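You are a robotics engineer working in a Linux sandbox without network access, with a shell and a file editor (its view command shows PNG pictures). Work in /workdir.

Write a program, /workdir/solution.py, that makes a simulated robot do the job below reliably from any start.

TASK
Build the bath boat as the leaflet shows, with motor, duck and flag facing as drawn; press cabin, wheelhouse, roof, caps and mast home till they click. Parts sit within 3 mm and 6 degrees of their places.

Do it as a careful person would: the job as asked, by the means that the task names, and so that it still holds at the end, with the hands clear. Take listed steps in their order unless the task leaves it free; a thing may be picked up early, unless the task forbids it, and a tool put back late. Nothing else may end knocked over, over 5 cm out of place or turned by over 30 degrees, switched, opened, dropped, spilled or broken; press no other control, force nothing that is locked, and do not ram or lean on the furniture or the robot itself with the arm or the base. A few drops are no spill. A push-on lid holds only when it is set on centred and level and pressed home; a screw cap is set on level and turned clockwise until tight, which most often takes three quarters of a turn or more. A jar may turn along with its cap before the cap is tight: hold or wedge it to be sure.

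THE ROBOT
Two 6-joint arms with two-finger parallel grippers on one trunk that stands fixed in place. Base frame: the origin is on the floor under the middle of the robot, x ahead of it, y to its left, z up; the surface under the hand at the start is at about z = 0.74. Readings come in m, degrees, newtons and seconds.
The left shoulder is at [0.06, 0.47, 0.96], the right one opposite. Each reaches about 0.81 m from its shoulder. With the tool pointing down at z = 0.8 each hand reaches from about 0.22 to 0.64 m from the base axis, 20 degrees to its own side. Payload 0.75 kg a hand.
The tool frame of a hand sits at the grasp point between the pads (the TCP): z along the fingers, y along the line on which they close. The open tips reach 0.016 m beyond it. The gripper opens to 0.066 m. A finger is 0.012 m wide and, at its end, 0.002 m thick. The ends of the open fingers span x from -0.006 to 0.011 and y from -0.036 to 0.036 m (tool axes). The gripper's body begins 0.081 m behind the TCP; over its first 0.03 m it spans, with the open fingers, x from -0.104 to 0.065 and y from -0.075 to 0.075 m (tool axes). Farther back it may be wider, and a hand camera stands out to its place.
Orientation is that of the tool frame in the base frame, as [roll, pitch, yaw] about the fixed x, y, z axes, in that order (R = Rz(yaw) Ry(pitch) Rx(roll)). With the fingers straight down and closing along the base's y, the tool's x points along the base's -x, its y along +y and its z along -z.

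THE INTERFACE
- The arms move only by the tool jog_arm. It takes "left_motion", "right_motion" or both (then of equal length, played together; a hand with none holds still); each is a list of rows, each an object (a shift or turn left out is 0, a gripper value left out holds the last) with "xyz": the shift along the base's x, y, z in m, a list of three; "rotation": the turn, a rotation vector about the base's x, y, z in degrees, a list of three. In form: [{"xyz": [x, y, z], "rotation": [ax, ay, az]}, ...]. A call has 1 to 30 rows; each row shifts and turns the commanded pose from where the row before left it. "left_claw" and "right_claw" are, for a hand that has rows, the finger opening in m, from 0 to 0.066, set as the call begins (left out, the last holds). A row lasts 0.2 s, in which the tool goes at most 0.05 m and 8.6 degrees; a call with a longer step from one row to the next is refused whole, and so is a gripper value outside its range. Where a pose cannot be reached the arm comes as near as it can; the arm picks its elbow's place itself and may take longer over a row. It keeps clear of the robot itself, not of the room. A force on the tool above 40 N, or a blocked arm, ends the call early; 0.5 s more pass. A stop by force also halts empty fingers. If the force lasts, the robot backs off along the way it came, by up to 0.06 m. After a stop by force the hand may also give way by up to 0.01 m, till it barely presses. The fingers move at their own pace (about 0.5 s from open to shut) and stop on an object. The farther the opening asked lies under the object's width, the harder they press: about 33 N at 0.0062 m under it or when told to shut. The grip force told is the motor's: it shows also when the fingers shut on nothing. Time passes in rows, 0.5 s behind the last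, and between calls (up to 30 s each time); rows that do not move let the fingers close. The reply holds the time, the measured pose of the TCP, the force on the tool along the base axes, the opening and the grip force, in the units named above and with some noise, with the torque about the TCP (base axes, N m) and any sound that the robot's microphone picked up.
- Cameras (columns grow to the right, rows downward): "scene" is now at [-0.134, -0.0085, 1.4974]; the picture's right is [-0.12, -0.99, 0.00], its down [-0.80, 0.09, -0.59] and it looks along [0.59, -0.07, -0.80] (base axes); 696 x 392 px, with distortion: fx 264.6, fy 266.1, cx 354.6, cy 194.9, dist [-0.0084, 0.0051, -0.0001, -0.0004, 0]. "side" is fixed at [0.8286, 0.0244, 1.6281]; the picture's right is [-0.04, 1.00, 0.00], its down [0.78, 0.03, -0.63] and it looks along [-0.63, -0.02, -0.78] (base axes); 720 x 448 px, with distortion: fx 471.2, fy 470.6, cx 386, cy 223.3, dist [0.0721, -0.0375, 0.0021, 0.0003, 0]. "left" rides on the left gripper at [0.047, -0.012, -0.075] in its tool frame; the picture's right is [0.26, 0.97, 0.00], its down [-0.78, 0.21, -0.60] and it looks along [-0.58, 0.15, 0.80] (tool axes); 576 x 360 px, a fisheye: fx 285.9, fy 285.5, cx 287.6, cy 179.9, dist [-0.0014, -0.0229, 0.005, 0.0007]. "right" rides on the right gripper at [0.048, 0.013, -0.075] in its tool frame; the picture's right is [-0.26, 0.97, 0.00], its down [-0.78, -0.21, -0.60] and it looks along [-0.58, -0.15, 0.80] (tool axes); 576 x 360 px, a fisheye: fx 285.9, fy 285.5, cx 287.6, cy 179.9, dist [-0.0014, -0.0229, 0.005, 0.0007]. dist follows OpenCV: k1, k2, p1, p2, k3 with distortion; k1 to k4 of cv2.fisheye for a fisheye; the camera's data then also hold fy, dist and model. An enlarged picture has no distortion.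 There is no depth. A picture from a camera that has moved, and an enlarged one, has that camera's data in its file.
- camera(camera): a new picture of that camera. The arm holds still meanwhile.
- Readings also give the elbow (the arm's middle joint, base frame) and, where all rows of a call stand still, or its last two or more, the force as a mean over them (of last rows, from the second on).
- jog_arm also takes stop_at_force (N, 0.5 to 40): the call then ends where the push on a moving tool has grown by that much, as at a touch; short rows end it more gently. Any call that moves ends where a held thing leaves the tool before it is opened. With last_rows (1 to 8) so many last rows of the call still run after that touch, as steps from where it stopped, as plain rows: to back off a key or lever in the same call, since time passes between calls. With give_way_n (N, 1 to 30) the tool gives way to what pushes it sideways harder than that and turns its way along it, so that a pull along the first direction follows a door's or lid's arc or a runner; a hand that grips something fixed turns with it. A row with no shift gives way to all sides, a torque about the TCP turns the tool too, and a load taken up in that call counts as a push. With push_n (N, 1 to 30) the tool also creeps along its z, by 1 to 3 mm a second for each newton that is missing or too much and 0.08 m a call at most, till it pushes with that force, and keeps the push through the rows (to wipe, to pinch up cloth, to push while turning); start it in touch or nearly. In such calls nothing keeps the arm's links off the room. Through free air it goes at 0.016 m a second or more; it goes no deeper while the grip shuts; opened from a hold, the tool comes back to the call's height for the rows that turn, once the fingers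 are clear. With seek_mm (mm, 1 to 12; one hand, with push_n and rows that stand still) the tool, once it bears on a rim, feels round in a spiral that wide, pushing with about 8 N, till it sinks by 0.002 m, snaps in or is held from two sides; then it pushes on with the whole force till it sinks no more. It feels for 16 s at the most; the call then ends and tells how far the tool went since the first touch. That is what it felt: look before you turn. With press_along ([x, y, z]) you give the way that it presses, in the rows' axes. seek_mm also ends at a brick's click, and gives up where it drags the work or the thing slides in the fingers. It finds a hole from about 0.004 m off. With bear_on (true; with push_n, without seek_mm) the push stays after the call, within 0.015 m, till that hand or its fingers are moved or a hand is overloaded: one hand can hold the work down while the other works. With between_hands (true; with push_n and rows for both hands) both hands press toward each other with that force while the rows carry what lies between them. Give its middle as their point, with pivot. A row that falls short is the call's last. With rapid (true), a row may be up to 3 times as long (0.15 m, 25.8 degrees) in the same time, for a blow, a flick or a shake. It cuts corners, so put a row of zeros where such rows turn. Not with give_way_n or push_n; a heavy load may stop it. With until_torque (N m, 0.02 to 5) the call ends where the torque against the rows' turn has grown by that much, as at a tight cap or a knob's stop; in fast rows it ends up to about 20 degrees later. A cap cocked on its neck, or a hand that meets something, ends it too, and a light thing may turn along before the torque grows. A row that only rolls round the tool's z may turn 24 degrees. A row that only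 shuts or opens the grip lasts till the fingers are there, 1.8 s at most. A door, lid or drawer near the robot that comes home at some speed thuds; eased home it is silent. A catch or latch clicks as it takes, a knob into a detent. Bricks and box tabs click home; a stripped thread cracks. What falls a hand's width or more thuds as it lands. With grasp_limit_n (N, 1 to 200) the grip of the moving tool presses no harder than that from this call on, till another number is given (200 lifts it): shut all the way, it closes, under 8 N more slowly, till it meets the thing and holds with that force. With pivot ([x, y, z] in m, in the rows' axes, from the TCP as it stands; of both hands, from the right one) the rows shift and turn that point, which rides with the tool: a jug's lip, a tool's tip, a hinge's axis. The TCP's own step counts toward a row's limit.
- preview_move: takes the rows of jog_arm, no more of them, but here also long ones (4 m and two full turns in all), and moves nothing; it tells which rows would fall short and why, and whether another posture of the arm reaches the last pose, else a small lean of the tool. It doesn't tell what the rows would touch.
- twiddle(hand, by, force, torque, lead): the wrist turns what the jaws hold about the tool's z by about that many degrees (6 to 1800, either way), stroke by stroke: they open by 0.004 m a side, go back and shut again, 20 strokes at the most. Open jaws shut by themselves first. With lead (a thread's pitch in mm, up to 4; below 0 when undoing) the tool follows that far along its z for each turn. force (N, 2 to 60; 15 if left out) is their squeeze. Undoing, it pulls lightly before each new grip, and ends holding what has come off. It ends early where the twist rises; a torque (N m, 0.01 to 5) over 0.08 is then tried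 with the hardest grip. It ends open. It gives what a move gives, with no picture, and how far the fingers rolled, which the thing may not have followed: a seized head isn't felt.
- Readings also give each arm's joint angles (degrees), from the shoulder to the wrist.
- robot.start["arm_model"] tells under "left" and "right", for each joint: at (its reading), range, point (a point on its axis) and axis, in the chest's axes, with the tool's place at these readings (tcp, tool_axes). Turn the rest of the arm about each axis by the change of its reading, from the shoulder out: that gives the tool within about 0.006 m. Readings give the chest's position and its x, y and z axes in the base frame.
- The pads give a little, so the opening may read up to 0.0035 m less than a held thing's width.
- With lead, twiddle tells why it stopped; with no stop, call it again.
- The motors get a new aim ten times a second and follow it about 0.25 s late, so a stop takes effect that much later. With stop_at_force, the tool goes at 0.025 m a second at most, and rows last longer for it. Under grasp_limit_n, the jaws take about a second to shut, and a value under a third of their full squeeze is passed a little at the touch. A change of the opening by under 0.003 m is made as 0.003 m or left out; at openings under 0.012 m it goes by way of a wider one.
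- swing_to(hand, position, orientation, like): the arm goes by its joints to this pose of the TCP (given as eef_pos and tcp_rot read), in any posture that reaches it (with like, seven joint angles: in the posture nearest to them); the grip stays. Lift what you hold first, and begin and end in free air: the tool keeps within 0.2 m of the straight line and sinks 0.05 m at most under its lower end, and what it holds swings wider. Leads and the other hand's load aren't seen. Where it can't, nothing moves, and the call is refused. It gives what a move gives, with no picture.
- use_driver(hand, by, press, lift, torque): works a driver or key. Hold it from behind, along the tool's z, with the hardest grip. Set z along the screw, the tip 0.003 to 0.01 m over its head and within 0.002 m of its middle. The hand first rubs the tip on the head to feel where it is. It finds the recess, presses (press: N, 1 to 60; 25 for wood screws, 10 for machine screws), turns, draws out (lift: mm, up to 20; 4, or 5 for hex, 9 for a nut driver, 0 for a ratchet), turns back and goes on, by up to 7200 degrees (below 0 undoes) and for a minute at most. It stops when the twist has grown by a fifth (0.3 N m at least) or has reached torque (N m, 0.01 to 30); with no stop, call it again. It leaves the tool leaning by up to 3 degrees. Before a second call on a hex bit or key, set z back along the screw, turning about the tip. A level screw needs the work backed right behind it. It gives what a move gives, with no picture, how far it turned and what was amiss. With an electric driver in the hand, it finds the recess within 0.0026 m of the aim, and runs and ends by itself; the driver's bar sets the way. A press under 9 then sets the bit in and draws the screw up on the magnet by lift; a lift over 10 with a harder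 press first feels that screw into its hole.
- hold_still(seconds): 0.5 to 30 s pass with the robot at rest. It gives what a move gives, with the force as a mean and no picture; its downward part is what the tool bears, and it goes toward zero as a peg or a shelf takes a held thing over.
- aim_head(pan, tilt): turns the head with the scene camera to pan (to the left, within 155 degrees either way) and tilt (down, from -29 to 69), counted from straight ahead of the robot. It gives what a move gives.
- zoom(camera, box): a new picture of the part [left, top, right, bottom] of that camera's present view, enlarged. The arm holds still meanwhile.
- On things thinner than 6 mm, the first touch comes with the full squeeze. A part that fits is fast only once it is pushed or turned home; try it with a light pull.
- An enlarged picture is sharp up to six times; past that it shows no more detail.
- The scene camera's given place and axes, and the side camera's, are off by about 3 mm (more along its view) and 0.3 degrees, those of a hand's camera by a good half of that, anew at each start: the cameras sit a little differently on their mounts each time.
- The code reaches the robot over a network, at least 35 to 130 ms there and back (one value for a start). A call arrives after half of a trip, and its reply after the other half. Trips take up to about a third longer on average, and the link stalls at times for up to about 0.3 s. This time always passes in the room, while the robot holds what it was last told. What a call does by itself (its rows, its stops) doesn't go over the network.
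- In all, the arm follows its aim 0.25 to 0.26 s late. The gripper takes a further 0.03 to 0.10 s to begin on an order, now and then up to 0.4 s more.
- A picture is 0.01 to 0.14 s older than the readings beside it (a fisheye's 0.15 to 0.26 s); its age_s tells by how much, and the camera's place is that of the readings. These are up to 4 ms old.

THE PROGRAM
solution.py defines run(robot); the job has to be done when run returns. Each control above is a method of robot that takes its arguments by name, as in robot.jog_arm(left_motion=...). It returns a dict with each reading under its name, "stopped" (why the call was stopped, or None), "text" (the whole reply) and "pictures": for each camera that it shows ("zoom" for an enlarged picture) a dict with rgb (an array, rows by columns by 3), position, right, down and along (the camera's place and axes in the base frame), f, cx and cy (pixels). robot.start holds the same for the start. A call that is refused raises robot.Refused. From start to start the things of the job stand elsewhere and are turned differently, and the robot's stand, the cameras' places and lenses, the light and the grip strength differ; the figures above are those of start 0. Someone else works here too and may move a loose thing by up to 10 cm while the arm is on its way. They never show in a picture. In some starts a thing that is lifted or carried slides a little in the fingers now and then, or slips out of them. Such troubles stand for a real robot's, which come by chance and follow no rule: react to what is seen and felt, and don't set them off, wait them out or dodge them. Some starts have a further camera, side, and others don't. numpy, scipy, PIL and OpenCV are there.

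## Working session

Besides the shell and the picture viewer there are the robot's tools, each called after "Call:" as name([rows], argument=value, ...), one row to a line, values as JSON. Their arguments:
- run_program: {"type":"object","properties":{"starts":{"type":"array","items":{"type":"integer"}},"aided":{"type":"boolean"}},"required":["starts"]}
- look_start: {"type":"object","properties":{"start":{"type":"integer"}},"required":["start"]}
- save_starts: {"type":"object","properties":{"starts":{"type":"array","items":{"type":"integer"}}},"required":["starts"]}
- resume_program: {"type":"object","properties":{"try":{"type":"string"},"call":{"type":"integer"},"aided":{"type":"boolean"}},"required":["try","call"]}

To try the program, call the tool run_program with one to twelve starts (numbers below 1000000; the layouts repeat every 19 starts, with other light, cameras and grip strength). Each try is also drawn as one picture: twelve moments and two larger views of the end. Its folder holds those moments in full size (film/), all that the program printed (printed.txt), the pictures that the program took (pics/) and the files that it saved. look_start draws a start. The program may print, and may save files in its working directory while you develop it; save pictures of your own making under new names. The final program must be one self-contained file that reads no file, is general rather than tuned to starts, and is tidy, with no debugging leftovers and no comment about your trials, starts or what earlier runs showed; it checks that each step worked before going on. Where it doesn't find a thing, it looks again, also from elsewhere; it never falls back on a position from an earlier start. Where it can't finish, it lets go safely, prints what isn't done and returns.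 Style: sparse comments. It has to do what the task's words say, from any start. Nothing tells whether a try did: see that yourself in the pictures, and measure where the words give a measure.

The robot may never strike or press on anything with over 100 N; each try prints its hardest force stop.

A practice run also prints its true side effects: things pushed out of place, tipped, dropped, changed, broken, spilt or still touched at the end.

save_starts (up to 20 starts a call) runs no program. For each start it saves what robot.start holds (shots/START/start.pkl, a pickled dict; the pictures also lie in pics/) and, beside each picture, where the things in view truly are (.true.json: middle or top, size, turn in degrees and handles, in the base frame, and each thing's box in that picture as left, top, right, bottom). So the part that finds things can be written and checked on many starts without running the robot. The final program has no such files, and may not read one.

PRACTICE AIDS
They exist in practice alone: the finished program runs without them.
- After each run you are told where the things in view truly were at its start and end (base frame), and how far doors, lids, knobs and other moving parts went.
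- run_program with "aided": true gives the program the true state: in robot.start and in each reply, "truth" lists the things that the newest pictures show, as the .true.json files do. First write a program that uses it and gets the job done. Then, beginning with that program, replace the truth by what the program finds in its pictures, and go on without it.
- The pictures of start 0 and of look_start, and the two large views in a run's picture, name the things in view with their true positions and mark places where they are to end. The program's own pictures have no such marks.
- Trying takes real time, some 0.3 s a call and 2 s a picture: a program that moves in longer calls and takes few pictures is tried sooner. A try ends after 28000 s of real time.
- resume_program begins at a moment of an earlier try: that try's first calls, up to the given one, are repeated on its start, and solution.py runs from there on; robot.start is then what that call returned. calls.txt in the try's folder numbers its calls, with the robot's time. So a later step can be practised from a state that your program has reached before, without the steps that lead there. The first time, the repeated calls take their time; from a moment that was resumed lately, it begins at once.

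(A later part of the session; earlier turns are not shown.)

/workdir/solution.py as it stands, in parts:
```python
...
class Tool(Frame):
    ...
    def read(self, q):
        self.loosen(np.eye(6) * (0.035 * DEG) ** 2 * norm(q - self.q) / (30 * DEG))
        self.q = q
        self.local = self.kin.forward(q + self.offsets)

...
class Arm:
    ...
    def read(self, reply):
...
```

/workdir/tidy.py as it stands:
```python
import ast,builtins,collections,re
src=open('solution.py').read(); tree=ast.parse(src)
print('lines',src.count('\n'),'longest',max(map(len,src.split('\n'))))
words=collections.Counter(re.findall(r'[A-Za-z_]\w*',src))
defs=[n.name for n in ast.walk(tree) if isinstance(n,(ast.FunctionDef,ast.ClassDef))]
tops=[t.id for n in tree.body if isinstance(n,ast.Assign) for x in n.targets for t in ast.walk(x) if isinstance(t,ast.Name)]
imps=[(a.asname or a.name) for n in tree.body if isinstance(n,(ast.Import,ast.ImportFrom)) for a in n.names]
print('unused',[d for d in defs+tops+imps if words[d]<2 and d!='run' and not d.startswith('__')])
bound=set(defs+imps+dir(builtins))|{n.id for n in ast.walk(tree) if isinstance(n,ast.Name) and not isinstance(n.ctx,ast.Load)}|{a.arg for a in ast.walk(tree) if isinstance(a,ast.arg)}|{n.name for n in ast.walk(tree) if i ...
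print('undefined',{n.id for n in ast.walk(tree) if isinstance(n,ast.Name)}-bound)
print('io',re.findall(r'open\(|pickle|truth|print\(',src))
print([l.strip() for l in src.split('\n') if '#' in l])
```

Call:
run_program(starts=[143,148,109,33,36,140,145,149], aided=true)

```text
start 143: the program crashed; ended at 407 s after 245 calls; force stops 0; side effects: none; picture: runs/056_start143/film.png
truly, at the start (base frame, m): toy boat hull middle [0.464, 0.044, 0.763], turned 115.0 degrees; ballast weight middle [0.471, 0.479, 0.751], turned 4.0 degrees; clockwork motor middle [0.527, 0.336, 0.764], turned -66.0 degrees; paddle wheel middle [0.51, 0.248, 0.775], turned 101.0 degrees; upper deck middle [0.316, 0.364, 0.759], turned -88.0 degrees; duck captain middle [0.447, 0.237, 0.761], turned 141.0 degrees; boat funnel middle [0.347, -0.325, 0.766], turned -1.0 degrees; boat funnel middle [0.515, -0.432, 0.751], turned -179.0 degrees; toy life ring middle [0.443, -0.152, 0.751], turned -177.0 degrees; boat cabin middle [0.389, 0.442, 0.776], turned -105.0 degrees; wheelhouse middle [0.362, 0.239, 0.765], turned 93.0 degrees; wheelhouse roof middle [0.43, -0.408, 0.755], turned 43.0 degrees; funnel cap middle [0.384, -0.232, 0.754], turned 117.0 degrees; funnel cap middle [0.526, -0.279, 0.754], turned -128.0 degrees; flag mast middle [0.404, -0.335, 0.754], turned 17.0 degrees; boat trim board middle [0.429, -0.284, 0.752], turned -88.0 degrees
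truly, at the end (base frame, m): toy boat hull middle [0.34, 0.002, 0.763], turned -90.0 degrees; ballast weight middle [0.471, 0.479, 0.751], turned 4.0 degrees; clockwork motor middle [0.527, 0.336, 0.764], turned -66.0 degrees; paddle wheel middle [0.34, 0.114, 0.774], turned 90.0 degrees; upper deck middle [0.316, 0.364, 0.759], turned -88.0 degrees; duck captain middle [0.447, 0.237, 0.761], turned 141.0 degrees; boat funnel middle [0.347, -0.325, 0.766], turned -1.0 degrees; boat funnel middle [0.515, -0.432, 0.751], turned -179.0 degrees; toy life ring middle [0.443, -0.152, 0.751], turned -177.0 degrees; boat cabin middle [0.389, 0.442, 0.776], turned -105.0 degrees; wheelhouse middle [0.362, 0.239, 0.765], turned 95.0 degrees; wheelhouse roof middle [0.43, -0.408, 0.755], turned 43.0 degrees; funnel cap middle [0.384, -0.232, 0.754], turned 117.0 degrees; funnel cap middle [0.526, -0.279, 0.754], turned -128.0 degrees; flag mast middle [0.404, -0.335, 0.754], turned 17.0 degrees; boat parts board middle [0.412, 0.321, 0.747], turned -88.0 degrees
done 5 calls 245 looks 43 real 568s cpu 38s
Traceback (most recent call last):
  File "solution.py", line 2990, in run
    raise RuntimeError("end of the wheel test: this build is not a solution")
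RuntimeError: end of the wheel test: this build is not a solution

start 148: the program crashed; ended at 535 s after 305 calls; force stops 0; side effects: none; picture: runs/056_start148/film.png
truly, at the start (base frame, m): toy boat hull middle [0.339, 0.02, 0.763], turned 159.0 degrees; ballast weight middle [0.377, 0.249, 0.763], turned -20.0 degrees; clockwork motor middle [0.482, 0.231, 0.752], turned -137.0 degrees; paddle wheel middle [0.402, 0.439, 0.775], turned -93.0 degrees; upper deck middle [0.231, 0.423, 0.759], turned -93.0 degrees; duck captain middle [0.477, 0.335, 0.749], turned -57.0 degrees; boat funnel middle [0.491, -0.22, 0.751], turned 105.0 degrees; boat funnel middle [0.353, -0.13, 0.766], turned 127.0 degrees; toy life ring middle [0.39, -0.204, 0.753], turned 127.0 degrees; boat cabin middle [0.321, 0.418, 0.787], turned -93.0 degrees; wheelhouse middle [0.269, 0.259, 0.765], turned -156.0 degrees; wheelhouse roof middle [0.265, -0.326, 0.755], turned 93.0 degrees; funnel cap middle [0.341, -0.359, 0.751], turned 66.0 degrees; funnel cap middle [0.308, -0.176, 0.754], turned -70.0 degrees; flag mast middle [0.237, -0.158, 0.754], turned -2.0 degrees; boat parts board middle [0.323, 0.373, 0.747], turned -93.0 degrees
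truly, at the end (base frame, m): toy boat hull middle [0.326, 0.011, 0.763], turned -30.0 degrees; ballast weight middle [0.377, 0.249, 0.763], turned -20.0 degrees; clockwork motor middle [0.482, 0.231, 0.752], turned -137.0 degrees; paddle wheel middle [0.229, 0.066, 0.774], turned 150.0 degrees; upper deck middle [0.231, 0.423, 0.759], turned -93.0 degrees; duck captain middle [0.477, 0.335, 0.749], turned -57.0 degrees; boat funnel middle [0.491, -0.22, 0.751], turned 105.0 degrees; boat funnel middle [0.353, -0.13, 0.766], turned 127.0 degrees; toy life ring middle [0.39, -0.204, 0.753], turned 127.0 degrees; boat cabin middle [0.321, 0.418, 0.787], turned -93.0 degrees; wheelhouse middle [0.269, 0.259, 0.765], turned -155.0 degrees; wheelhouse roof middle [0.265, -0.326, 0.755], turned 93.0 degrees; funnel cap middle [0.341, -0.359, 0.751], turned 66.0 degrees; funnel cap middle [0.308, -0.176, 0.754], turned -70.0 degrees; flag mast middle [0.237, -0.158, 0.754], turned -2.0 degrees; boat parts board middle [0.323, 0.373, 0.747], turned -93.0 degrees
done 5 calls 305 looks 55 real 746s cpu 76s
Traceback (most recent call last):
  File "solution.py", line 2990, in run
    raise RuntimeError("end of the wheel test: this build is not a solution")
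RuntimeError: end of the wheel test: this build is not a solution

start 109: the program crashed; ended at 435 s after 241 calls; force stops 0; side effects: none; picture: runs/056_start109/film.png
truly, at the start (base frame, m): toy boat hull middle [0.407, -0.09, 0.763], turned 78.0 degrees; ballast weight middle [0.436, 0.375, 0.751], turned 2.0 degrees; clockwork motor middle [0.467, 0.266, 0.763], turned -89.0 degrees; paddle wheel middle [0.391, 0.115, 0.775], turned -2.0 degrees; upper deck middle [0.228, 0.257, 0.759], turned -89.0 degrees; duck captain middle [0.281, 0.157, 0.761], turned 89.0 degrees; boat funnel middle [0.352, -0.263, 0.766], turned 60.0 degrees; boat funnel middle [0.449, -0.497, 0.766], turned 45.0 degrees; toy life ring middle [0.328, -0.512, 0.752], turned 28.0 degrees; boat cabin middle [0.318, 0.259, 0.787], turned -89.0 degrees; wheelhouse middle [0.324, 0.093, 0.765], turned -57.0 degrees; wheelhouse roof middle [0.264, -0.322, 0.755], turned -67.0 degrees; funnel cap middle [0.377, -0.308, 0.754], turned -172.0 degrees; funnel cap middle [0.405, -0.261, 0.754], turned 6.0 degrees; flag mast middle [0.457, -0.354, 0.751], turned 164.0 degrees; boat parts board middle [0.324, 0.214, 0.747], turned -89.0 degrees
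truly, at the end (base frame, m): toy boat hull middle [0.334, -0.01, 0.763], turned -14.0 degrees; ballast weight middle [0.436, 0.375, 0.751], turned 2.0 degrees; clockwork motor middle [0.47, 0.266, 0.759], turned -89.0 degrees; paddle wheel middle [0.226, 0.015, 0.774], turned -14.0 degrees; upper deck middle [0.228, 0.257, 0.759], turned -89.0 degrees; duck captain middle [0.281, 0.157, 0.761], turned 89.0 degrees; boat funnel middle [0.352, -0.263, 0.766], turned 60.0 degrees; boat funnel middle [0.449, -0.497, 0.766], turned 45.0 degrees; toy life ring middle [0.328, -0.512, 0.752], turned 28.0 degrees; boat cabin middle [0.318, 0.259, 0.787], turned -89.0 degrees; wheelhouse middle [0.324, 0.093, 0.765], turned -57.0 degrees; wheelhouse roof middle [0.264, -0.322, 0.755], turned -67.0 degrees; funnel cap middle [0.377, -0.308, 0.754], turned -172.0 degrees; funnel cap middle [0.405, -0.261, 0.754], turned 6.0 degrees; flag mast middle [0.457, -0.354, 0.751], turned 164.0 degrees; boat trim board middle [0.33, -0.385, 0.752], turned -90.0 degrees
done 5 calls 241 looks 44 real 639s cpu 55s
Traceback (most recent call last):
  File "solution.py", line 2990, in run
    raise RuntimeError("end of the wheel test: this build is not a solution")
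RuntimeError: end of the wheel test: this build is not a solution

start 33: the program crashed; ended at 443 s after 244 calls; force stops 0; side effects: none; picture: runs/056_start33/film.png
truly, at the start (base frame, m): toy boat hull middle [0.407, -0.09, 0.763], turned 78.0 degrees; ballast weight middle [0.436, 0.375, 0.751], turned 2.0 degrees; clockwork motor middle [0.467, 0.266, 0.763], turned -89.0 degrees; paddle wheel middle [0.391, 0.115, 0.775], turned -2.0 degrees; upper deck middle [0.228, 0.257, 0.759], turned -89.0 degrees; duck captain middle [0.281, 0.157, 0.761], turned 89.0 degrees; boat funnel middle [0.352, -0.263, 0.766], turned 60.0 degrees; boat funnel middle [0.449, -0.497, 0.766], turned 45.0 degrees; toy life ring middle [0.328, -0.512, 0.752], turned 28.0 degrees; boat cabin middle [0.318, 0.259, 0.787], turned -89.0 degrees; wheelhouse middle [0.325, 0.093, 0.765], turned -57.0 degrees; wheelhouse roof middle [0.264, -0.322, 0.755], turned -67.0 degrees; funnel cap middle [0.377, -0.308, 0.754], turned -172.0 degrees; funnel cap middle [0.405, -0.261, 0.754], turned 6.0 degrees; flag mast middle [0.457, -0.354, 0.751], turned 164.0 degrees; boat parts board middle [0.324, 0.214, 0.747], turned -89.0 degrees
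truly, at the end (base frame, m): toy boat hull middle [0.334, -0.013, 0.763], turned -16.0 degrees; ballast weight middle [0.436, 0.375, 0.751], turned 2.0 degrees; clockwork motor middle [0.47, 0.266, 0.759], turned -89.0 degrees; paddle wheel middle [0.227, 0.018, 0.774], turned -17.0 degrees; upper deck middle [0.228, 0.257, 0.759], turned -89.0 degrees; duck captain middle [0.281, 0.157, 0.761], turned 89.0 degrees; boat funnel middle [0.352, -0.263, 0.766], turned 60.0 degrees; boat funnel middle [0.449, -0.497, 0.766], turned 45.0 degrees; toy life ring middle [0.328, -0.512, 0.752], turned 28.0 degrees; boat cabin middle [0.318, 0.259, 0.787], turned -89.0 degrees; wheelhouse middle [0.325, 0.093, 0.765], turned -57.0 degrees; wheelhouse roof middle [0.264, -0.322, 0.755], turned -67.0 degrees; funnel cap middle [0.377, -0.308, 0.754], turned -172.0 degrees; funnel cap middle [0.405, -0.261, 0.754], turned 6.0 degrees; flag mast middle [0.457, -0.354, 0.751], turned 164.0 degrees; boat trim board middle [0.33, -0.385, 0.752], turned -90.0 degrees
done 5 calls 244 looks 43 real 632s cpu 51s
Traceback (most recent call last):
  File "solution.py", line 2990, in run
    raise RuntimeError("end of the wheel test: this build is not a solution")
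RuntimeError: end of the wheel test: this build is not a solution

start 36: the program crashed; ended at 434 s after 251 calls; force stops 0; side effects: none; picture: runs/056_start36/film.png
truly, at the start (base frame, m): toy boat hull middle [0.457, 0.022, 0.763], turned 1.0 degrees; ballast weight middle [0.586, 0.272, 0.751], turned 90.0 degrees; clockwork motor middle [0.444, 0.255, 0.764], turned 144.0 degrees; paddle wheel middle [0.505, 0.395, 0.775], turned -90.0 degrees; upper deck middle [0.335, 0.37, 0.759], turned -90.0 degrees; duck captain middle [0.488, 0.444, 0.761], turned 163.0 degrees; boat funnel middle [0.54, -0.128, 0.751], turned -2.0 degrees; boat funnel middle [0.516, -0.448, 0.751], turned 174.0 degrees; toy life ring middle [0.392, -0.401, 0.753], turned 47.0 degrees; boat cabin middle [0.425, 0.369, 0.787], turned -90.0 degrees; wheelhouse middle [0.372, 0.251, 0.765], turned 65.0 degrees; wheelhouse roof middle [0.376, -0.182, 0.755], turned 58.0 degrees; funnel cap middle [0.375, -0.337, 0.754], turned -164.0 degrees; funnel cap middle [0.525, -0.209, 0.754], turned 128.0 degrees; flag mast middle [0.356, -0.276, 0.754], turned 27.0 degrees; boat trim board middle [0.43, -0.285, 0.752], turned -90.0 degrees
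truly, at the end (base frame, m): toy boat hull middle [0.349, -0.004, 0.763], turned -90.0 degrees; ballast weight middle [0.586, 0.272, 0.751], turned 90.0 degrees; clockwork motor middle [0.444, 0.255, 0.764], turned 144.0 degrees; paddle wheel middle [0.349, 0.107, 0.774], turned -90.0 degrees; upper deck middle [0.335, 0.37, 0.759], turned -90.0 degrees; duck captain middle [0.488, 0.444, 0.761], turned 163.0 degrees; boat funnel middle [0.54, -0.128, 0.751], turned -2.0 degrees; boat funnel middle [0.516, -0.448, 0.751], turned 174.0 degrees; toy life ring middle [0.392, -0.401, 0.753], turned 47.0 degrees; boat cabin middle [0.425, 0.37, 0.787], turned -90.0 degrees; wheelhouse middle [0.372, 0.251, 0.765], turned 64.0 degrees; wheelhouse roof middle [0.376, -0.182, 0.755], turned 58.0 degrees; funnel cap middle [0.375, -0.337, 0.754], turned -164.0 degrees; funnel cap middle [0.525, -0.209, 0.754], turned 128.0 degrees; flag mast middle [0.356, -0.276, 0.754], turned 27.0 degrees; boat parts board middle [0.43, 0.324, 0.747], turned -90.0 degrees
done 5 calls 251 looks 45 real 615s cpu 47s
Traceback (most recent call last):
  File "solution.py", line 2990, in run
    raise RuntimeError("end of the wheel test: this build is not a solution")
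RuntimeError: end of the wheel test: this build is not a solution

start 140: the program crashed; ended at 408 s after 249 calls; force stops 0; side effects: none; picture: runs/056_start140/film.png
truly, at the start (base frame, m): toy boat hull middle [0.373, 0.024, 0.763], turned -85.0 degrees; ballast weight middle [0.413, 0.235, 0.763], turned 163.0 degrees; clockwork motor middle [0.259, 0.169, 0.752], turned 165.0 degrees; paddle wheel middle [0.417, 0.379, 0.775], turned 19.0 degrees; upper deck middle [0.217, 0.372, 0.759], turned -94.0 degrees; duck captain middle [0.27, 0.243, 0.761], turned -67.0 degrees; boat funnel middle [0.366, -0.202, 0.766], turned 39.0 degrees; boat funnel middle [0.432, -0.234, 0.766], turned -59.0 degrees; toy life ring middle [0.271, -0.18, 0.753], turned 178.0 degrees; boat cabin middle [0.307, 0.366, 0.787], turned -94.0 degrees; wheelhouse middle [0.321, 0.221, 0.765], turned -106.0 degrees; wheelhouse roof middle [0.335, -0.331, 0.755], turned -122.0 degrees; funnel cap middle [0.423, -0.358, 0.754], turned 18.0 degrees; funnel cap middle [0.411, -0.304, 0.754], turned 172.0 degrees; flag mast middle [0.29, -0.401, 0.746], turned -80.0 degrees; boat parts board middle [0.309, 0.321, 0.747], turned -94.0 degrees
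truly, at the end (base frame, m): toy boat hull middle [0.332, -0.001, 0.763], turned -46.0 degrees; ballast weight middle [0.413, 0.235, 0.763], turned 163.0 degrees; clockwork motor middle [0.259, 0.169, 0.752], turned 165.0 degrees; paddle wheel middle [0.254, 0.079, 0.774], turned -45.0 degrees; upper deck middle [0.217, 0.372, 0.759], turned -94.0 degrees; duck captain middle [0.27, 0.243, 0.761], turned -67.0 degrees; boat funnel middle [0.366, -0.202, 0.766], turned 39.0 degrees; boat funnel middle [0.432, -0.234, 0.766], turned -59.0 degrees; toy life ring middle [0.271, -0.18, 0.753], turned 178.0 degrees; boat cabin middle [0.307, 0.366, 0.787], turned -94.0 degrees; wheelhouse middle [0.321, 0.221, 0.765], turned -112.0 degrees; wheelhouse roof middle [0.335, -0.331, 0.755], turned -122.0 degrees; funnel cap middle [0.423, -0.358, 0.754], turned 18.0 degrees; funnel cap middle [0.411, -0.304, 0.754], turned 172.0 degrees; flag mast middle [0.29, -0.401, 0.746], turned -80.0 degrees; boat parts board middle [0.309, 0.321, 0.747], turned -94.0 degrees
done 5 calls 249 looks 46 real 606s cpu 40s
Traceback (most recent call last):
  File "solution.py", line 2990, in run
    raise RuntimeError("end of the wheel test: this build is not a solution")
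RuntimeError: end of the wheel test: this build is not a solution

start 145: the program crashed; ended at 408 s after 242 calls; force stops 0; side effects: none; picture: runs/056_start145/film.png
truly, at the start (base frame, m): toy boat hull middle [0.466, 0.024, 0.763], turned 101.0 degrees; ballast weight middle [0.321, 0.279, 0.763], turned -6.0 degrees; clockwork motor middle [0.462, 0.199, 0.76], turned 90.0 degrees; paddle wheel middle [0.443, 0.409, 0.775], turned -91.0 degrees; upper deck middle [0.272, 0.386, 0.759], turned -91.0 degrees; duck captain middle [0.282, 0.286, 0.761], turned -121.0 degrees; boat funnel middle [0.5, -0.295, 0.766], turned -31.0 degrees; boat funnel middle [0.413, -0.358, 0.766], turned -86.0 degrees; toy life ring middle [0.285, -0.301, 0.753], turned -92.0 degrees; boat cabin middle [0.362, 0.384, 0.787], turned -91.0 degrees; wheelhouse middle [0.305, 0.203, 0.762], turned -102.0 degrees; wheelhouse roof middle [0.362, -0.282, 0.755], turned -70.0 degrees; funnel cap middle [0.282, -0.217, 0.754], turned -72.0 degrees; funnel cap middle [0.346, -0.404, 0.754], turned 176.0 degrees; flag mast middle [0.471, -0.165, 0.751], turned -146.0 degrees; boat parts board middle [0.366, 0.339, 0.747], turned -91.0 degrees
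truly, at the end (base frame, m): toy boat hull middle [0.299, -0.003, 0.763], turned -75.0 degrees; ballast weight middle [0.321, 0.279, 0.763], turned -6.0 degrees; clockwork motor middle [0.462, 0.199, 0.76], turned 90.0 degrees; paddle wheel middle [0.271, 0.104, 0.774], turned -75.0 degrees; upper deck middle [0.272, 0.386, 0.759], turned -91.0 degrees; duck captain middle [0.282, 0.286, 0.761], turned -121.0 degrees; boat funnel middle [0.5, -0.295, 0.766], turned -31.0 degrees; boat funnel middle [0.413, -0.358, 0.766], turned -86.0 degrees; toy life ring middle [0.285, -0.301, 0.753], turned -92.0 degrees; boat cabin middle [0.362, 0.384, 0.787], turned -91.0 degrees; wheelhouse middle [0.305, 0.203, 0.762], turned -102.0 degrees; wheelhouse roof middle [0.362, -0.282, 0.755], turned -70.0 degrees; funnel cap middle [0.282, -0.217, 0.754], turned -72.0 degrees; funnel cap middle [0.346, -0.404, 0.754], turned 176.0 degrees; flag mast middle [0.471, -0.165, 0.751], turned -146.0 degrees; boat parts board middle [0.366, 0.339, 0.747], turned -91.0 degrees
done 5 calls 242 looks 44 real 582s cpu 41s
Traceback (most recent call last):
  File "solution.py", line 2990, in run
    raise RuntimeError("end of the wheel test: this build is not a solution")
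RuntimeError: end of the wheel test: this build is not a solution

start 149: the program crashed; ended at 482 s after 281 calls; force stops 0; side effects: none; picture: runs/056_start149/film.png
truly, at the start (base frame, m): toy boat hull middle [0.426, -0.117, 0.763], turned 74.0 degrees; ballast weight middle [0.385, 0.046, 0.763], turned 77.0 degrees; clockwork motor middle [0.283, 0.045, 0.764], turned -92.0 degrees; paddle wheel middle [0.417, 0.238, 0.775], turned 105.0 degrees; upper deck middle [0.296, 0.241, 0.759], turned 179.0 degrees; duck captain middle [0.296, 0.307, 0.753], turned -105.0 degrees; boat funnel middle [0.346, -0.486, 0.766], turned -122.0 degrees; boat funnel middle [0.228, -0.425, 0.766], turned -108.0 degrees; toy life ring middle [0.406, -0.46, 0.753], turned -42.0 degrees; boat cabin middle [0.31, 0.132, 0.776], turned -81.0 degrees; wheelhouse middle [0.414, 0.163, 0.765], turned 69.0 degrees; wheelhouse roof middle [0.283, -0.392, 0.755], turned -26.0 degrees; funnel cap middle [0.46, -0.513, 0.752], turned -81.0 degrees; funnel cap middle [0.316, -0.532, 0.754], turned 128.0 degrees; flag mast middle [0.392, -0.385, 0.754], turned -83.0 degrees; boat trim board middle [0.315, -0.446, 0.752], turned -86.0 degrees
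truly, at the end (base frame, m): toy boat hull middle [0.313, -0.028, 0.763], turned -1.0 degrees; ballast weight middle [0.385, 0.046, 0.763], turned 77.0 degrees; clockwork motor middle [0.283, 0.045, 0.764], turned -92.0 degrees; paddle wheel middle [0.201, -0.026, 0.774], turned 179.0 degrees; upper deck middle [0.296, 0.241, 0.759], turned 179.0 degrees; duck captain middle [0.296, 0.307, 0.753], turned -105.0 degrees; boat funnel middle [0.346, -0.486, 0.766], turned -122.0 degrees; boat funnel middle [0.228, -0.425, 0.766], turned -108.0 degrees; toy life ring middle [0.406, -0.46, 0.753], turned -42.0 degrees; boat cabin middle [0.31, 0.132, 0.776], turned -81.0 degrees; wheelhouse middle [0.414, 0.163, 0.765], turned 71.0 degrees; wheelhouse roof middle [0.283, -0.392, 0.755], turned -26.0 degrees; funnel cap middle [0.46, -0.513, 0.752], turned -81.0 degrees; funnel cap middle [0.316, -0.532, 0.754], turned 128.0 degrees; flag mast middle [0.392, -0.385, 0.754], turned -83.0 degrees; boat trim board middle [0.315, -0.446, 0.752], turned -86.0 degrees
done 5 calls 281 looks 49 real 660s cpu 45s
Traceback (most recent call last):
  File "solution.py", line 2990, in run
    raise RuntimeError("end of the wheel test: this build is not a solution")
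RuntimeError: end of the wheel test: this build is not a solution
```

```bash
cd /workdir; cp sol_054.py solution.py; for d in runs/056_start*; do echo "== $d"; sed -n '/SHOVE/,$p' $d/log.txt | grep -E "SHOVE|MIND|LAST|SITS|TROUBLE|in hand|RELEASE|PICK|PUT|LOSE|find_again" | sed -E 's/^\[[0-9]+\] +//; s/in hand .* offset/off/; s/paddle wheel //; s/ tilt [0-9.]+//' | tr '\n' '|' | sed 's/SHOVE/\nSHOVE/g; s/|MIND|/\n   MIND|/g' | cut -c1-700; echo; done
```

```text
== runs/056_start109

SHOVE 0.0033|SITS True [-0.1, -2.1, 0.2] [-0.0, 0.0, -0.1]|SITS True [-0.1, -2.1, 0.2] [-0.0, 0.0, -0.1]|PICK paddle wheel|off [-0.8, -0.3, 2.3]|RELEASE at 2.2|SITS True [-0.0, -1.1, 0.7] [-0.4, -0.0, -0.3]
   MIND|SITS True [-0.0, 2.4, 0.1] [0.2, 0.0, 0.0]|SITS True [-0.0, 2.4, 0.1] [0.2, 0.0, 0.0]|PICK paddle wheel|off [0.9, 2.3, 2.5]|off [-0.2, 1.1, 2.3]|off [-0.6, 0.4, 2.2]|RELEASE at 0.6|SITS True [-0.5, 0.0, 0.4] [-0.4, -0.0, -0.1]|MINDED [-0.5, 0.0, 0.4] [-0.4, -0.0, -0.1]|
SHOVE -0.0033|SITS True [-0.5, 3.3, 0.4] [-0.4, -0.0, -0.1]|SITS True [-0.5, 3.3, 0.4] [-0.4, -0.0, -0.1]|PICK paddle wheel|off [0.9, 3.9, 2.7]|off [0.0, 1.0, 1.8]|off [0.2, 0.1, 1.4]|RELEASE at 0.5|SITS True [0.3, -0.7, 0.5] [-0.3, -0.0, -0.1]
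   MIND|SITS True [0.6, -3.9, -0.0] [-0.2, -0.0, 0.2]|SITS True [0.6, -3.9, -0.0] [-0.2, -0.0, 0.2]|PICK paddle wheel|off [-1.0, -3.0, 3.6]|off [-0.1, 0.1, 3.8]|RELEASE at 1.5|SITS True [0.3, -1.8, 0.4] [-0.3, -0.0, -0.4]|MINDED [0.3, -1.8, 0.4] [-0.3, -0.0, -0.4]|LAST [0.1, -1.5, 0.4] [0.3, 0.0, -0.2]|

== runs/056_start140

SHOVE 0.0033|SITS True [0.9, -3.3, 0.1] [-0.8, 0.0, -0.2]|SITS True [0.9, -3.3, 0.1] [-0.8, 0.0, -0.2]|PICK paddle wheel|off [-1.7, -0.7, 2.3]|off [-0.4, 0.4, 1.5]|RELEASE at 1.5|SITS True [0.1, -0.3, 0.0] [-0.2, 0.0, -0.1]
   MIND|SITS True [0.7, 2.8, 0.7] [0.1, -0.0, -0.1]|SITS True [0.7, 2.8, 0.7] [0.1, -0.0, -0.1]|PICK paddle wheel|off [2.6, 2.5, 2.5]|off [-0.6, -0.5, 3.3]|off [-0.6, -0.2, 3.4]|RELEASE at 1.1|SITS True [0.4, -0.9, -0.0] [-0.6, 0.0, -0.5]|MINDED [0.4, -0.9, -0.0] [-0.6, 0.0, -0.5]|
SHOVE -0.0033|SITS True [0.4, 2.4, -0.0] [-0.6, 0.0, -0.5]|SITS True [0.4, 2.4, -0.0] [-0.6, 0.0, -0.5]|PICK paddle wheel|off [1.3, 1.1, 3.8]|off [0.3, -0.5, 4.5]|RELEASE at 0.5|SITS True [0.7, -0.5, 0.0] [0.0, 0.0, -0.0]
   MIND|SITS True [0.6, -3.8, -0.2] [0.1, -0.0, 0.1]|SITS True [0.6, -3.8, -0.2] [0.1, -0.0, 0.1]|PICK paddle wheel|off [-2.5, -2.8, 1.7]|off [-1.0, -0.1, 1.9]|off [-0.3, 0.2, 1.5]|RELEASE at 1.5|SITS True [-0.3, -0.1, -0.2] [-0.3, -0.0, 0.2]|MINDED [-0.3, -0.1, -0.2] [-0.3, -0.0, 0.2]|LAST [-0.3, 0.3, -0.6] [0.1, -0.0, 0.2]|

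== runs/056_start143

SHOVE 0.0033|SITS True [0.3, -2.7, 0.3] [0.2, -0.0, -0.1]|SITS True [0.3, -2.7, 0.3] [0.2, -0.0, -0.1]|PICK paddle wheel|off [-2.3, 0.5, 3.1]|off [0.3, 0.2, 2.1]|RELEASE at 2.6|SITS True [-0.3, 0.1, 0.6] [-0.1, 0.0, -0.2]
   MIND|SITS True [-0.4, 3.3, 0.0] [-0.4, 0.0, 0.2]|SITS True [-0.4, 3.3, 0.0] [-0.4, 0.0, 0.2]|PICK paddle wheel|off [3.9, 0.3, 2.5]|off [-0.4, 0.5, 2.3]|RELEASE at 1.1|SITS True [-0.5, -1.5, 0.6] [-0.3, 0.0, -0.3]|MINDED [-0.5, -1.5, 0.6] [-0.3, 0.0, -0.3]|
SHOVE -0.0033|SITS True [-0.5, 1.8, 0.6] [-0.3, 0.0, -0.3]|SITS True [-0.5, 1.8, 0.6] [-0.3, 0.0, -0.3]|PICK paddle wheel|off [2.1, 0.6, 3.7]|off [-0.3, 0.4, 4.0]|RELEASE at 0.7|SITS True [0.3, 0.1, 0.3] [0.3, -0.0, -0.3]
   MIND|SITS True [0.2, -2.9, 0.6] [0.7, -0.0, -0.1]|SITS True [0.2, -2.9, 0.6] [0.7, -0.0, -0.1]|PICK paddle wheel|off [-3.7, 0.1, 2.1]|off [0.5, -0.1, 1.9]|RELEASE at 0.7|SITS True [-0.3, 0.5, 0.4] [0.1, -0.0, -0.6]|MINDED [-0.3, 0.5, 0.4] [0.1, -0.0, -0.6]|LAST [-0.2, 0.6, -0.3] [-0.2, 0.0, -0.5]|

== runs/056_start145

SHOVE 0.0033|SITS True [0.4, -2.9, 0.2] [0.1, 0.0, 0.0]|SITS True [0.4, -2.9, 0.2] [0.1, 0.0, 0.0]|PICK paddle wheel|off [-2.0, -1.1, 3.1]|off [-0.2, -0.3, 3.4]|RELEASE at 0.0|SITS True [-0.2, -0.9, 0.3] [-0.3, -0.0, -0.3]
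   MIND|SITS True [-0.3, 2.2, -0.2] [-0.6, -0.0, 0.2]|SITS True [-0.3, 2.2, -0.2] [-0.6, -0.0, 0.2]|PICK paddle wheel|off [2.8, 0.7, 2.9]|off [0.0, 0.5, 2.8]|RELEASE at 0.6|SITS True [0.5, -0.2, 0.3] [0.2, 0.0, -0.0]|MINDED [0.5, -0.2, 0.3] [0.2, 0.0, -0.0]|
SHOVE -0.0033|SITS True [0.5, 3.1, 0.3] [0.2, 0.0, -0.0]|SITS True [0.5, 3.1, 0.3] [0.2, 0.0, -0.0]|PICK paddle wheel|off [3.7, 1.0, 4.4]|off [-0.8, 0.7, 4.7]|RELEASE at 1.6|SITS True [0.2, -0.5, 0.4] [-0.3, -0.0, -0.2]
   MIND|SITS True [-0.0, -4.0, 0.6] [-0.5, -0.0, -0.5]|SITS True [-0.0, -4.0, 0.6] [-0.5, -0.0, -0.5]|PICK paddle wheel|off [-2.1, -0.5, 2.9]|off [0.0, 0.5, 2.9]|RELEASE at 1.3|SITS True [0.4, 0.1, 0.5] [-0.6, -0.0, -0.3]|MINDED [0.4, 0.1, 0.5] [-0.6, -0.0, -0.3]|LAST [0.3, 0.5, -0.2] [0.2, 0.0, -0.2]|

== runs/056_start148

SHOVE 0.0033|SITS True [0.2, -2.5, -0.1] [-0.4, -0.0, -0.2]|SITS True [0.2, -2.5, -0.1] [-0.4, -0.0, -0.2]|PICK paddle wheel|off [-0.8, -1.9, 3.0]|off [0.2, 0.1, 3.6]|RELEASE at 0.6|SITS True [-0.2, -0.0, 0.2] [-0.8, -0.0, -0.1]
   MIND|SITS True [-0.4, 3.6, -0.0] [0.1, 0.0, 0.3]|SITS True [-0.4, 3.6, -0.0] [0.1, 0.0, 0.3]|PICK paddle wheel|off [2.0, 3.8, 3.4]|off [0.2, -0.1, 3.6]|RELEASE at 0.2|SITS True [0.1, -1.0, 0.0] [-0.6, -0.0, -0.3]|MINDED [0.1, -1.0, 0.0] [-0.6, -0.0, -0.3]|
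SHOVE -0.0033|SITS True [0.1, 2.3, 0.0] [-0.6, -0.0, -0.3]|SITS True [0.1, 2.3, 0.0] [-0.6, -0.0, -0.3]|PICK paddle wheel|off [1.4, 3.8, 2.9]|off [-0.7, -0.1, 2.6]|RELEASE at 1.4|SITS True [-0.3, -0.6, 0.4] [0.1, 0.0, -0.2]
   MIND|SITS True [-0.2, -3.9, 0.2] [-0.4, -0.0, -0.1]|SITS True [-0.2, -3.9, 0.2] [-0.4, -0.0, -0.1]|PICK paddle wheel|off [-2.5, -2.5, 2.9]|off [-0.0, -0.5, 2.3]|RELEASE at 2.1|SITS True [0.5, -1.1, 0.1] [-0.3, -0.0, -0.2]|MINDED [0.5, -1.1, 0.1] [-0.3, -0.0, -0.2]|LAST [0.4, -0.9, -0.3] [0.3, 0.0, -0.3]|

== runs/056_start149

SHOVE 0.0033|SITS True [-0.2, -3.2, -0.2] [0.0, -0.0, 0.1]|SITS True [-0.2, -3.2, -0.2] [0.0, -0.0, 0.1]|PICK paddle wheel|find_again False|find_again False|find_again True|off [0.5, -3.2, 2.4]|TROUBLE the has slid in the fingers|SITS False [0.6, -3.6, 2.7] [1.3, -0.0, 0.2]|PUT paddle wheel|off [0.4, -3.7, 2.8]|RELEASE at 2.8|PUT done, snapped False|SITS False [0.1, -3.8, -0.5] [0.2, 0.0, -0.3]|SITS True [0.1, -3.8, -0.5] [0.2, 0.0, -0.3]|SITS True [0.1, -3.8, -0.5] [0.2, 0.0, -0.3]|PICK paddle wheel|off [-0.6, -3.6, 3.6]|off [-0.8, -0.2, 4.5]|RELEASE at 1.5|SITS True [0.6, -0.8, -0.2] [0.8, -0.0, 0.3]
   MIND|SITS True [-0.0, 2.5, -0.4] [0.5, 0.0, -0.3]|SITS True [-0.0, 2.5, -0.4] [0.5, 0.0, -0.3]|PICK paddle wheel|off [0.1, 1.9, 2.4]|off [-0.4, -0.5, 2.3]|RELEASE at 2.0|SITS True [0.0, 1.2, -0.5] [0.7, -0.0, 0.1]|MINDED [0.0, 1.2, -0.5] [0.7, -0.0, 0.1]|
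SHOVE -0.0033|SITS True [0.0, 4.5, -0.5] [0.7, -0.0, 0.1]|SITS True [0.0, 4.5, -0.5] [0.7, -0.0, 0.1]|PICK paddle wheel|off [0.7, 4.1, 3.3]|off [0.2, 1.1, 3.2]|off [-0.1, 0.0, 4.0]|RELEASE at 2.7|SITS True [0.5, 0.2, -0.5] [1.1, -0.0, -0.1]
   MIND|SITS True [-0.1, -3.5, 0.0] [-0.0, -0.0, 0.1]|SITS True [-0.1, -3.5, 0.0] [-0.0, -0.0, 0.1]|PICK paddle wheel|off [-0.2, 2.7, 1.3]|off [-0.2, 0.3, 0.7]|RELEASE at 0.7|SITS True [-0.7, -0.2, 0.1] [0.5, -0.0, 0.5]|MINDED [-0.7, -0.2, 0.1] [0.5, -0.0, 0.5]|LAST [-0.8, -0.2, 0.2] [0.4, -0.0, 0.2]|

== runs/056_start33

SHOVE 0.0033|SITS True [-0.6, -4.5, 0.3] [0.1, -0.0, -0.1]|SITS True [-0.6, -4.5, 0.3] [0.1, -0.0, -0.1]|PICK paddle wheel|off [-1.6, -3.8, 1.4]|off [-1.0, -0.1, 2.0]|RELEASE at 1.5|SITS True [-0.2, -1.6, 0.4] [0.0, -0.0, -0.1]
   MIND|SITS True [-0.5, 1.8, -0.1] [0.4, -0.0, -0.0]|SITS True [-0.5, 1.8, -0.1] [0.4, -0.0, -0.0]|PICK paddle wheel|off [0.2, 2.5, 2.2]|off [-0.9, 0.0, 2.3]|RELEASE at 0.6|SITS True [-0.7, -0.5, 0.3] [-0.3, 0.0, -0.1]|MINDED [-0.7, -0.5, 0.3] [-0.3, 0.0, -0.1]|
SHOVE -0.0033|SITS True [-0.7, 2.8, 0.3] [-0.3, 0.0, -0.1]|SITS True [-0.7, 2.8, 0.3] [-0.3, 0.0, -0.1]|PICK paddle wheel|off [0.2, 3.0, 1.5]|off [0.4, -0.3, 1.5]|RELEASE at 0.5|SITS True [0.1, -0.0, 0.5] [0.3, -0.0, 0.0]
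   MIND|SITS True [0.5, -3.4, 0.1] [-0.2, 0.0, 0.2]|SITS True [0.5, -3.4, 0.1] [-0.2, 0.0, 0.2]|PICK paddle wheel|off [-0.8, -2.6, 2.4]|off [0.1, 0.1, 2.9]|RELEASE at 1.3|SITS True [0.2, -1.1, 0.4] [-0.5, 0.0, -0.4]|MINDED [0.2, -1.1, 0.4] [-0.5, 0.0, -0.4]|LAST [0.2, -0.9, 0.3] [0.4, -0.0, -0.1]|

== runs/056_start36

SHOVE 0.0033|SITS True [0.1, -2.1, 0.2] [-0.4, -0.0, -0.3]|SITS True [0.1, -2.1, 0.2] [-0.4, -0.0, -0.3]|PICK paddle wheel|off [-2.0, -0.0, 2.9]|off [-0.9, 0.6, 2.2]|off [-1.3, 0.8, 1.6]|RELEASE at 1.2|SITS True [0.1, 0.4, 0.2] [-0.3, -0.0, -0.3]
   MIND|SITS True [0.5, 3.7, -0.0] [-0.2, 0.0, 0.1]|SITS True [0.5, 3.7, -0.0] [-0.2, 0.0, 0.1]|PICK paddle wheel|off [3.8, 0.1, 3.0]|off [-0.5, -0.1, 2.2]|RELEASE at 1.3|SITS True [0.4, -0.3, 0.7] [-0.3, -0.0, -0.3]|MINDED [0.4, -0.3, 0.7] [-0.3, -0.0, -0.3]|
SHOVE -0.0033|SITS True [0.4, 3.0, 0.7] [-0.3, -0.0, -0.3]|SITS True [0.4, 3.0, 0.7] [-0.3, -0.0, -0.3]|PICK paddle wheel|off [5.0, 0.3, 4.2]|off [-0.1, 0.3, 4.7]|RELEASE at 2.9|SITS True [0.3, 0.3, 0.8] [-0.5, -0.0, -0.3]
   MIND|SITS True [0.3, -2.6, 0.5] [0.4, 0.0, 0.0]|SITS True [0.3, -2.6, 0.5] [0.4, 0.0, 0.0]|PICK paddle wheel|off [-2.6, -0.0, 2.8]|off [0.4, 0.1, 2.6]|RELEASE at 2.2|SITS True [0.1, 0.8, 0.5] [-0.2, -0.0, -0.5]|MINDED [0.1, 0.8, 0.5] [-0.2, -0.0, -0.5]|LAST [0.1, 0.9, -0.2] [-0.1, -0.0, -0.3]|
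```

```bash
cd /workdir; export OMP_NUM_THREADS=1 OPENBLAS_NUM_THREADS=1; cat src/*.py > solution.py; python3 tidy.py; diff sol_054.py solution.py; cp solution.py sol_057.py; cp -r src src_v17; python3 -c "exec(open('solution.py').read()); print('ok', run)"
```

```text
lines 2815 longest 132
unused []
undefined set()
io ['print(']
['# ---------------------------------------------------------------- shapes (drawn in mm)', '# ---------------------------------------------------------------- colours', '# Red, green, blue in plain light; log gloss; spread of brightness; share in deep shade.', '# ---------------------------------------------------------------- the kit', "# A finger's sections: z, then from and to along the tool's x, and outward from its pad.", '# ---------------------------------------------------------------- seeing', '# ---------------------------------------------------------------- finding things', "# ---------------------------------------------------------------- the arms' geometry", '# ---------------------------------------------------------------- what is believed to be where', '# ---------------------------------------------------------------- planning', '# ---------------------------------------------------------------- moving an arm', '# ---------------------------------------------------------------- keeping track of the things', '# ---------------------------------------------------------------- building']
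2513,2515c2513,2524
<         """Moves a part across to the middle of its seat."""
<         arm, across = placing.arm, placing.mate.T[:3, 1]
<         arm.reach(shifted(arm.tool.T, -across * (across @ placing.offset)), placing.move.pinch, (0.35, 0.7, 0.7), 3)
---
>         """Eases a part up in its seat, so that the boat does not come along, and moves it across to the middle."""
>         arm, pinch = placing.arm, placing.move.pinch
>         arm.reach(shifted(arm.tool.T, 0.003 * EZ), pinch, (0.7, 0.7, 1.0), 2)
>         for _ in range(3):
>             self.jostled(placing.mate, 2.0)
>             self.watch(placing)
>             across = placing.mate.T[:3, 1]
>             if abs(across @ placing.offset) < 0.0007:
>                 break
>             arm.reach(shifted(arm.tool.T, -across * (across @ placing.offset)), pinch, (0.35, 0.7, 0.7), 3)
>         arm.steer(shifted(arm.tool.T, -max(0.0, placing.height - 0.0005) * EZ), pinch, 0.004, True)
>         self.jostled(placing.mate, 2.0)
2768a2778
>                     self.jostled(self.hull, 2.0)
ok <function run at 0x7f2b9b265440>
```

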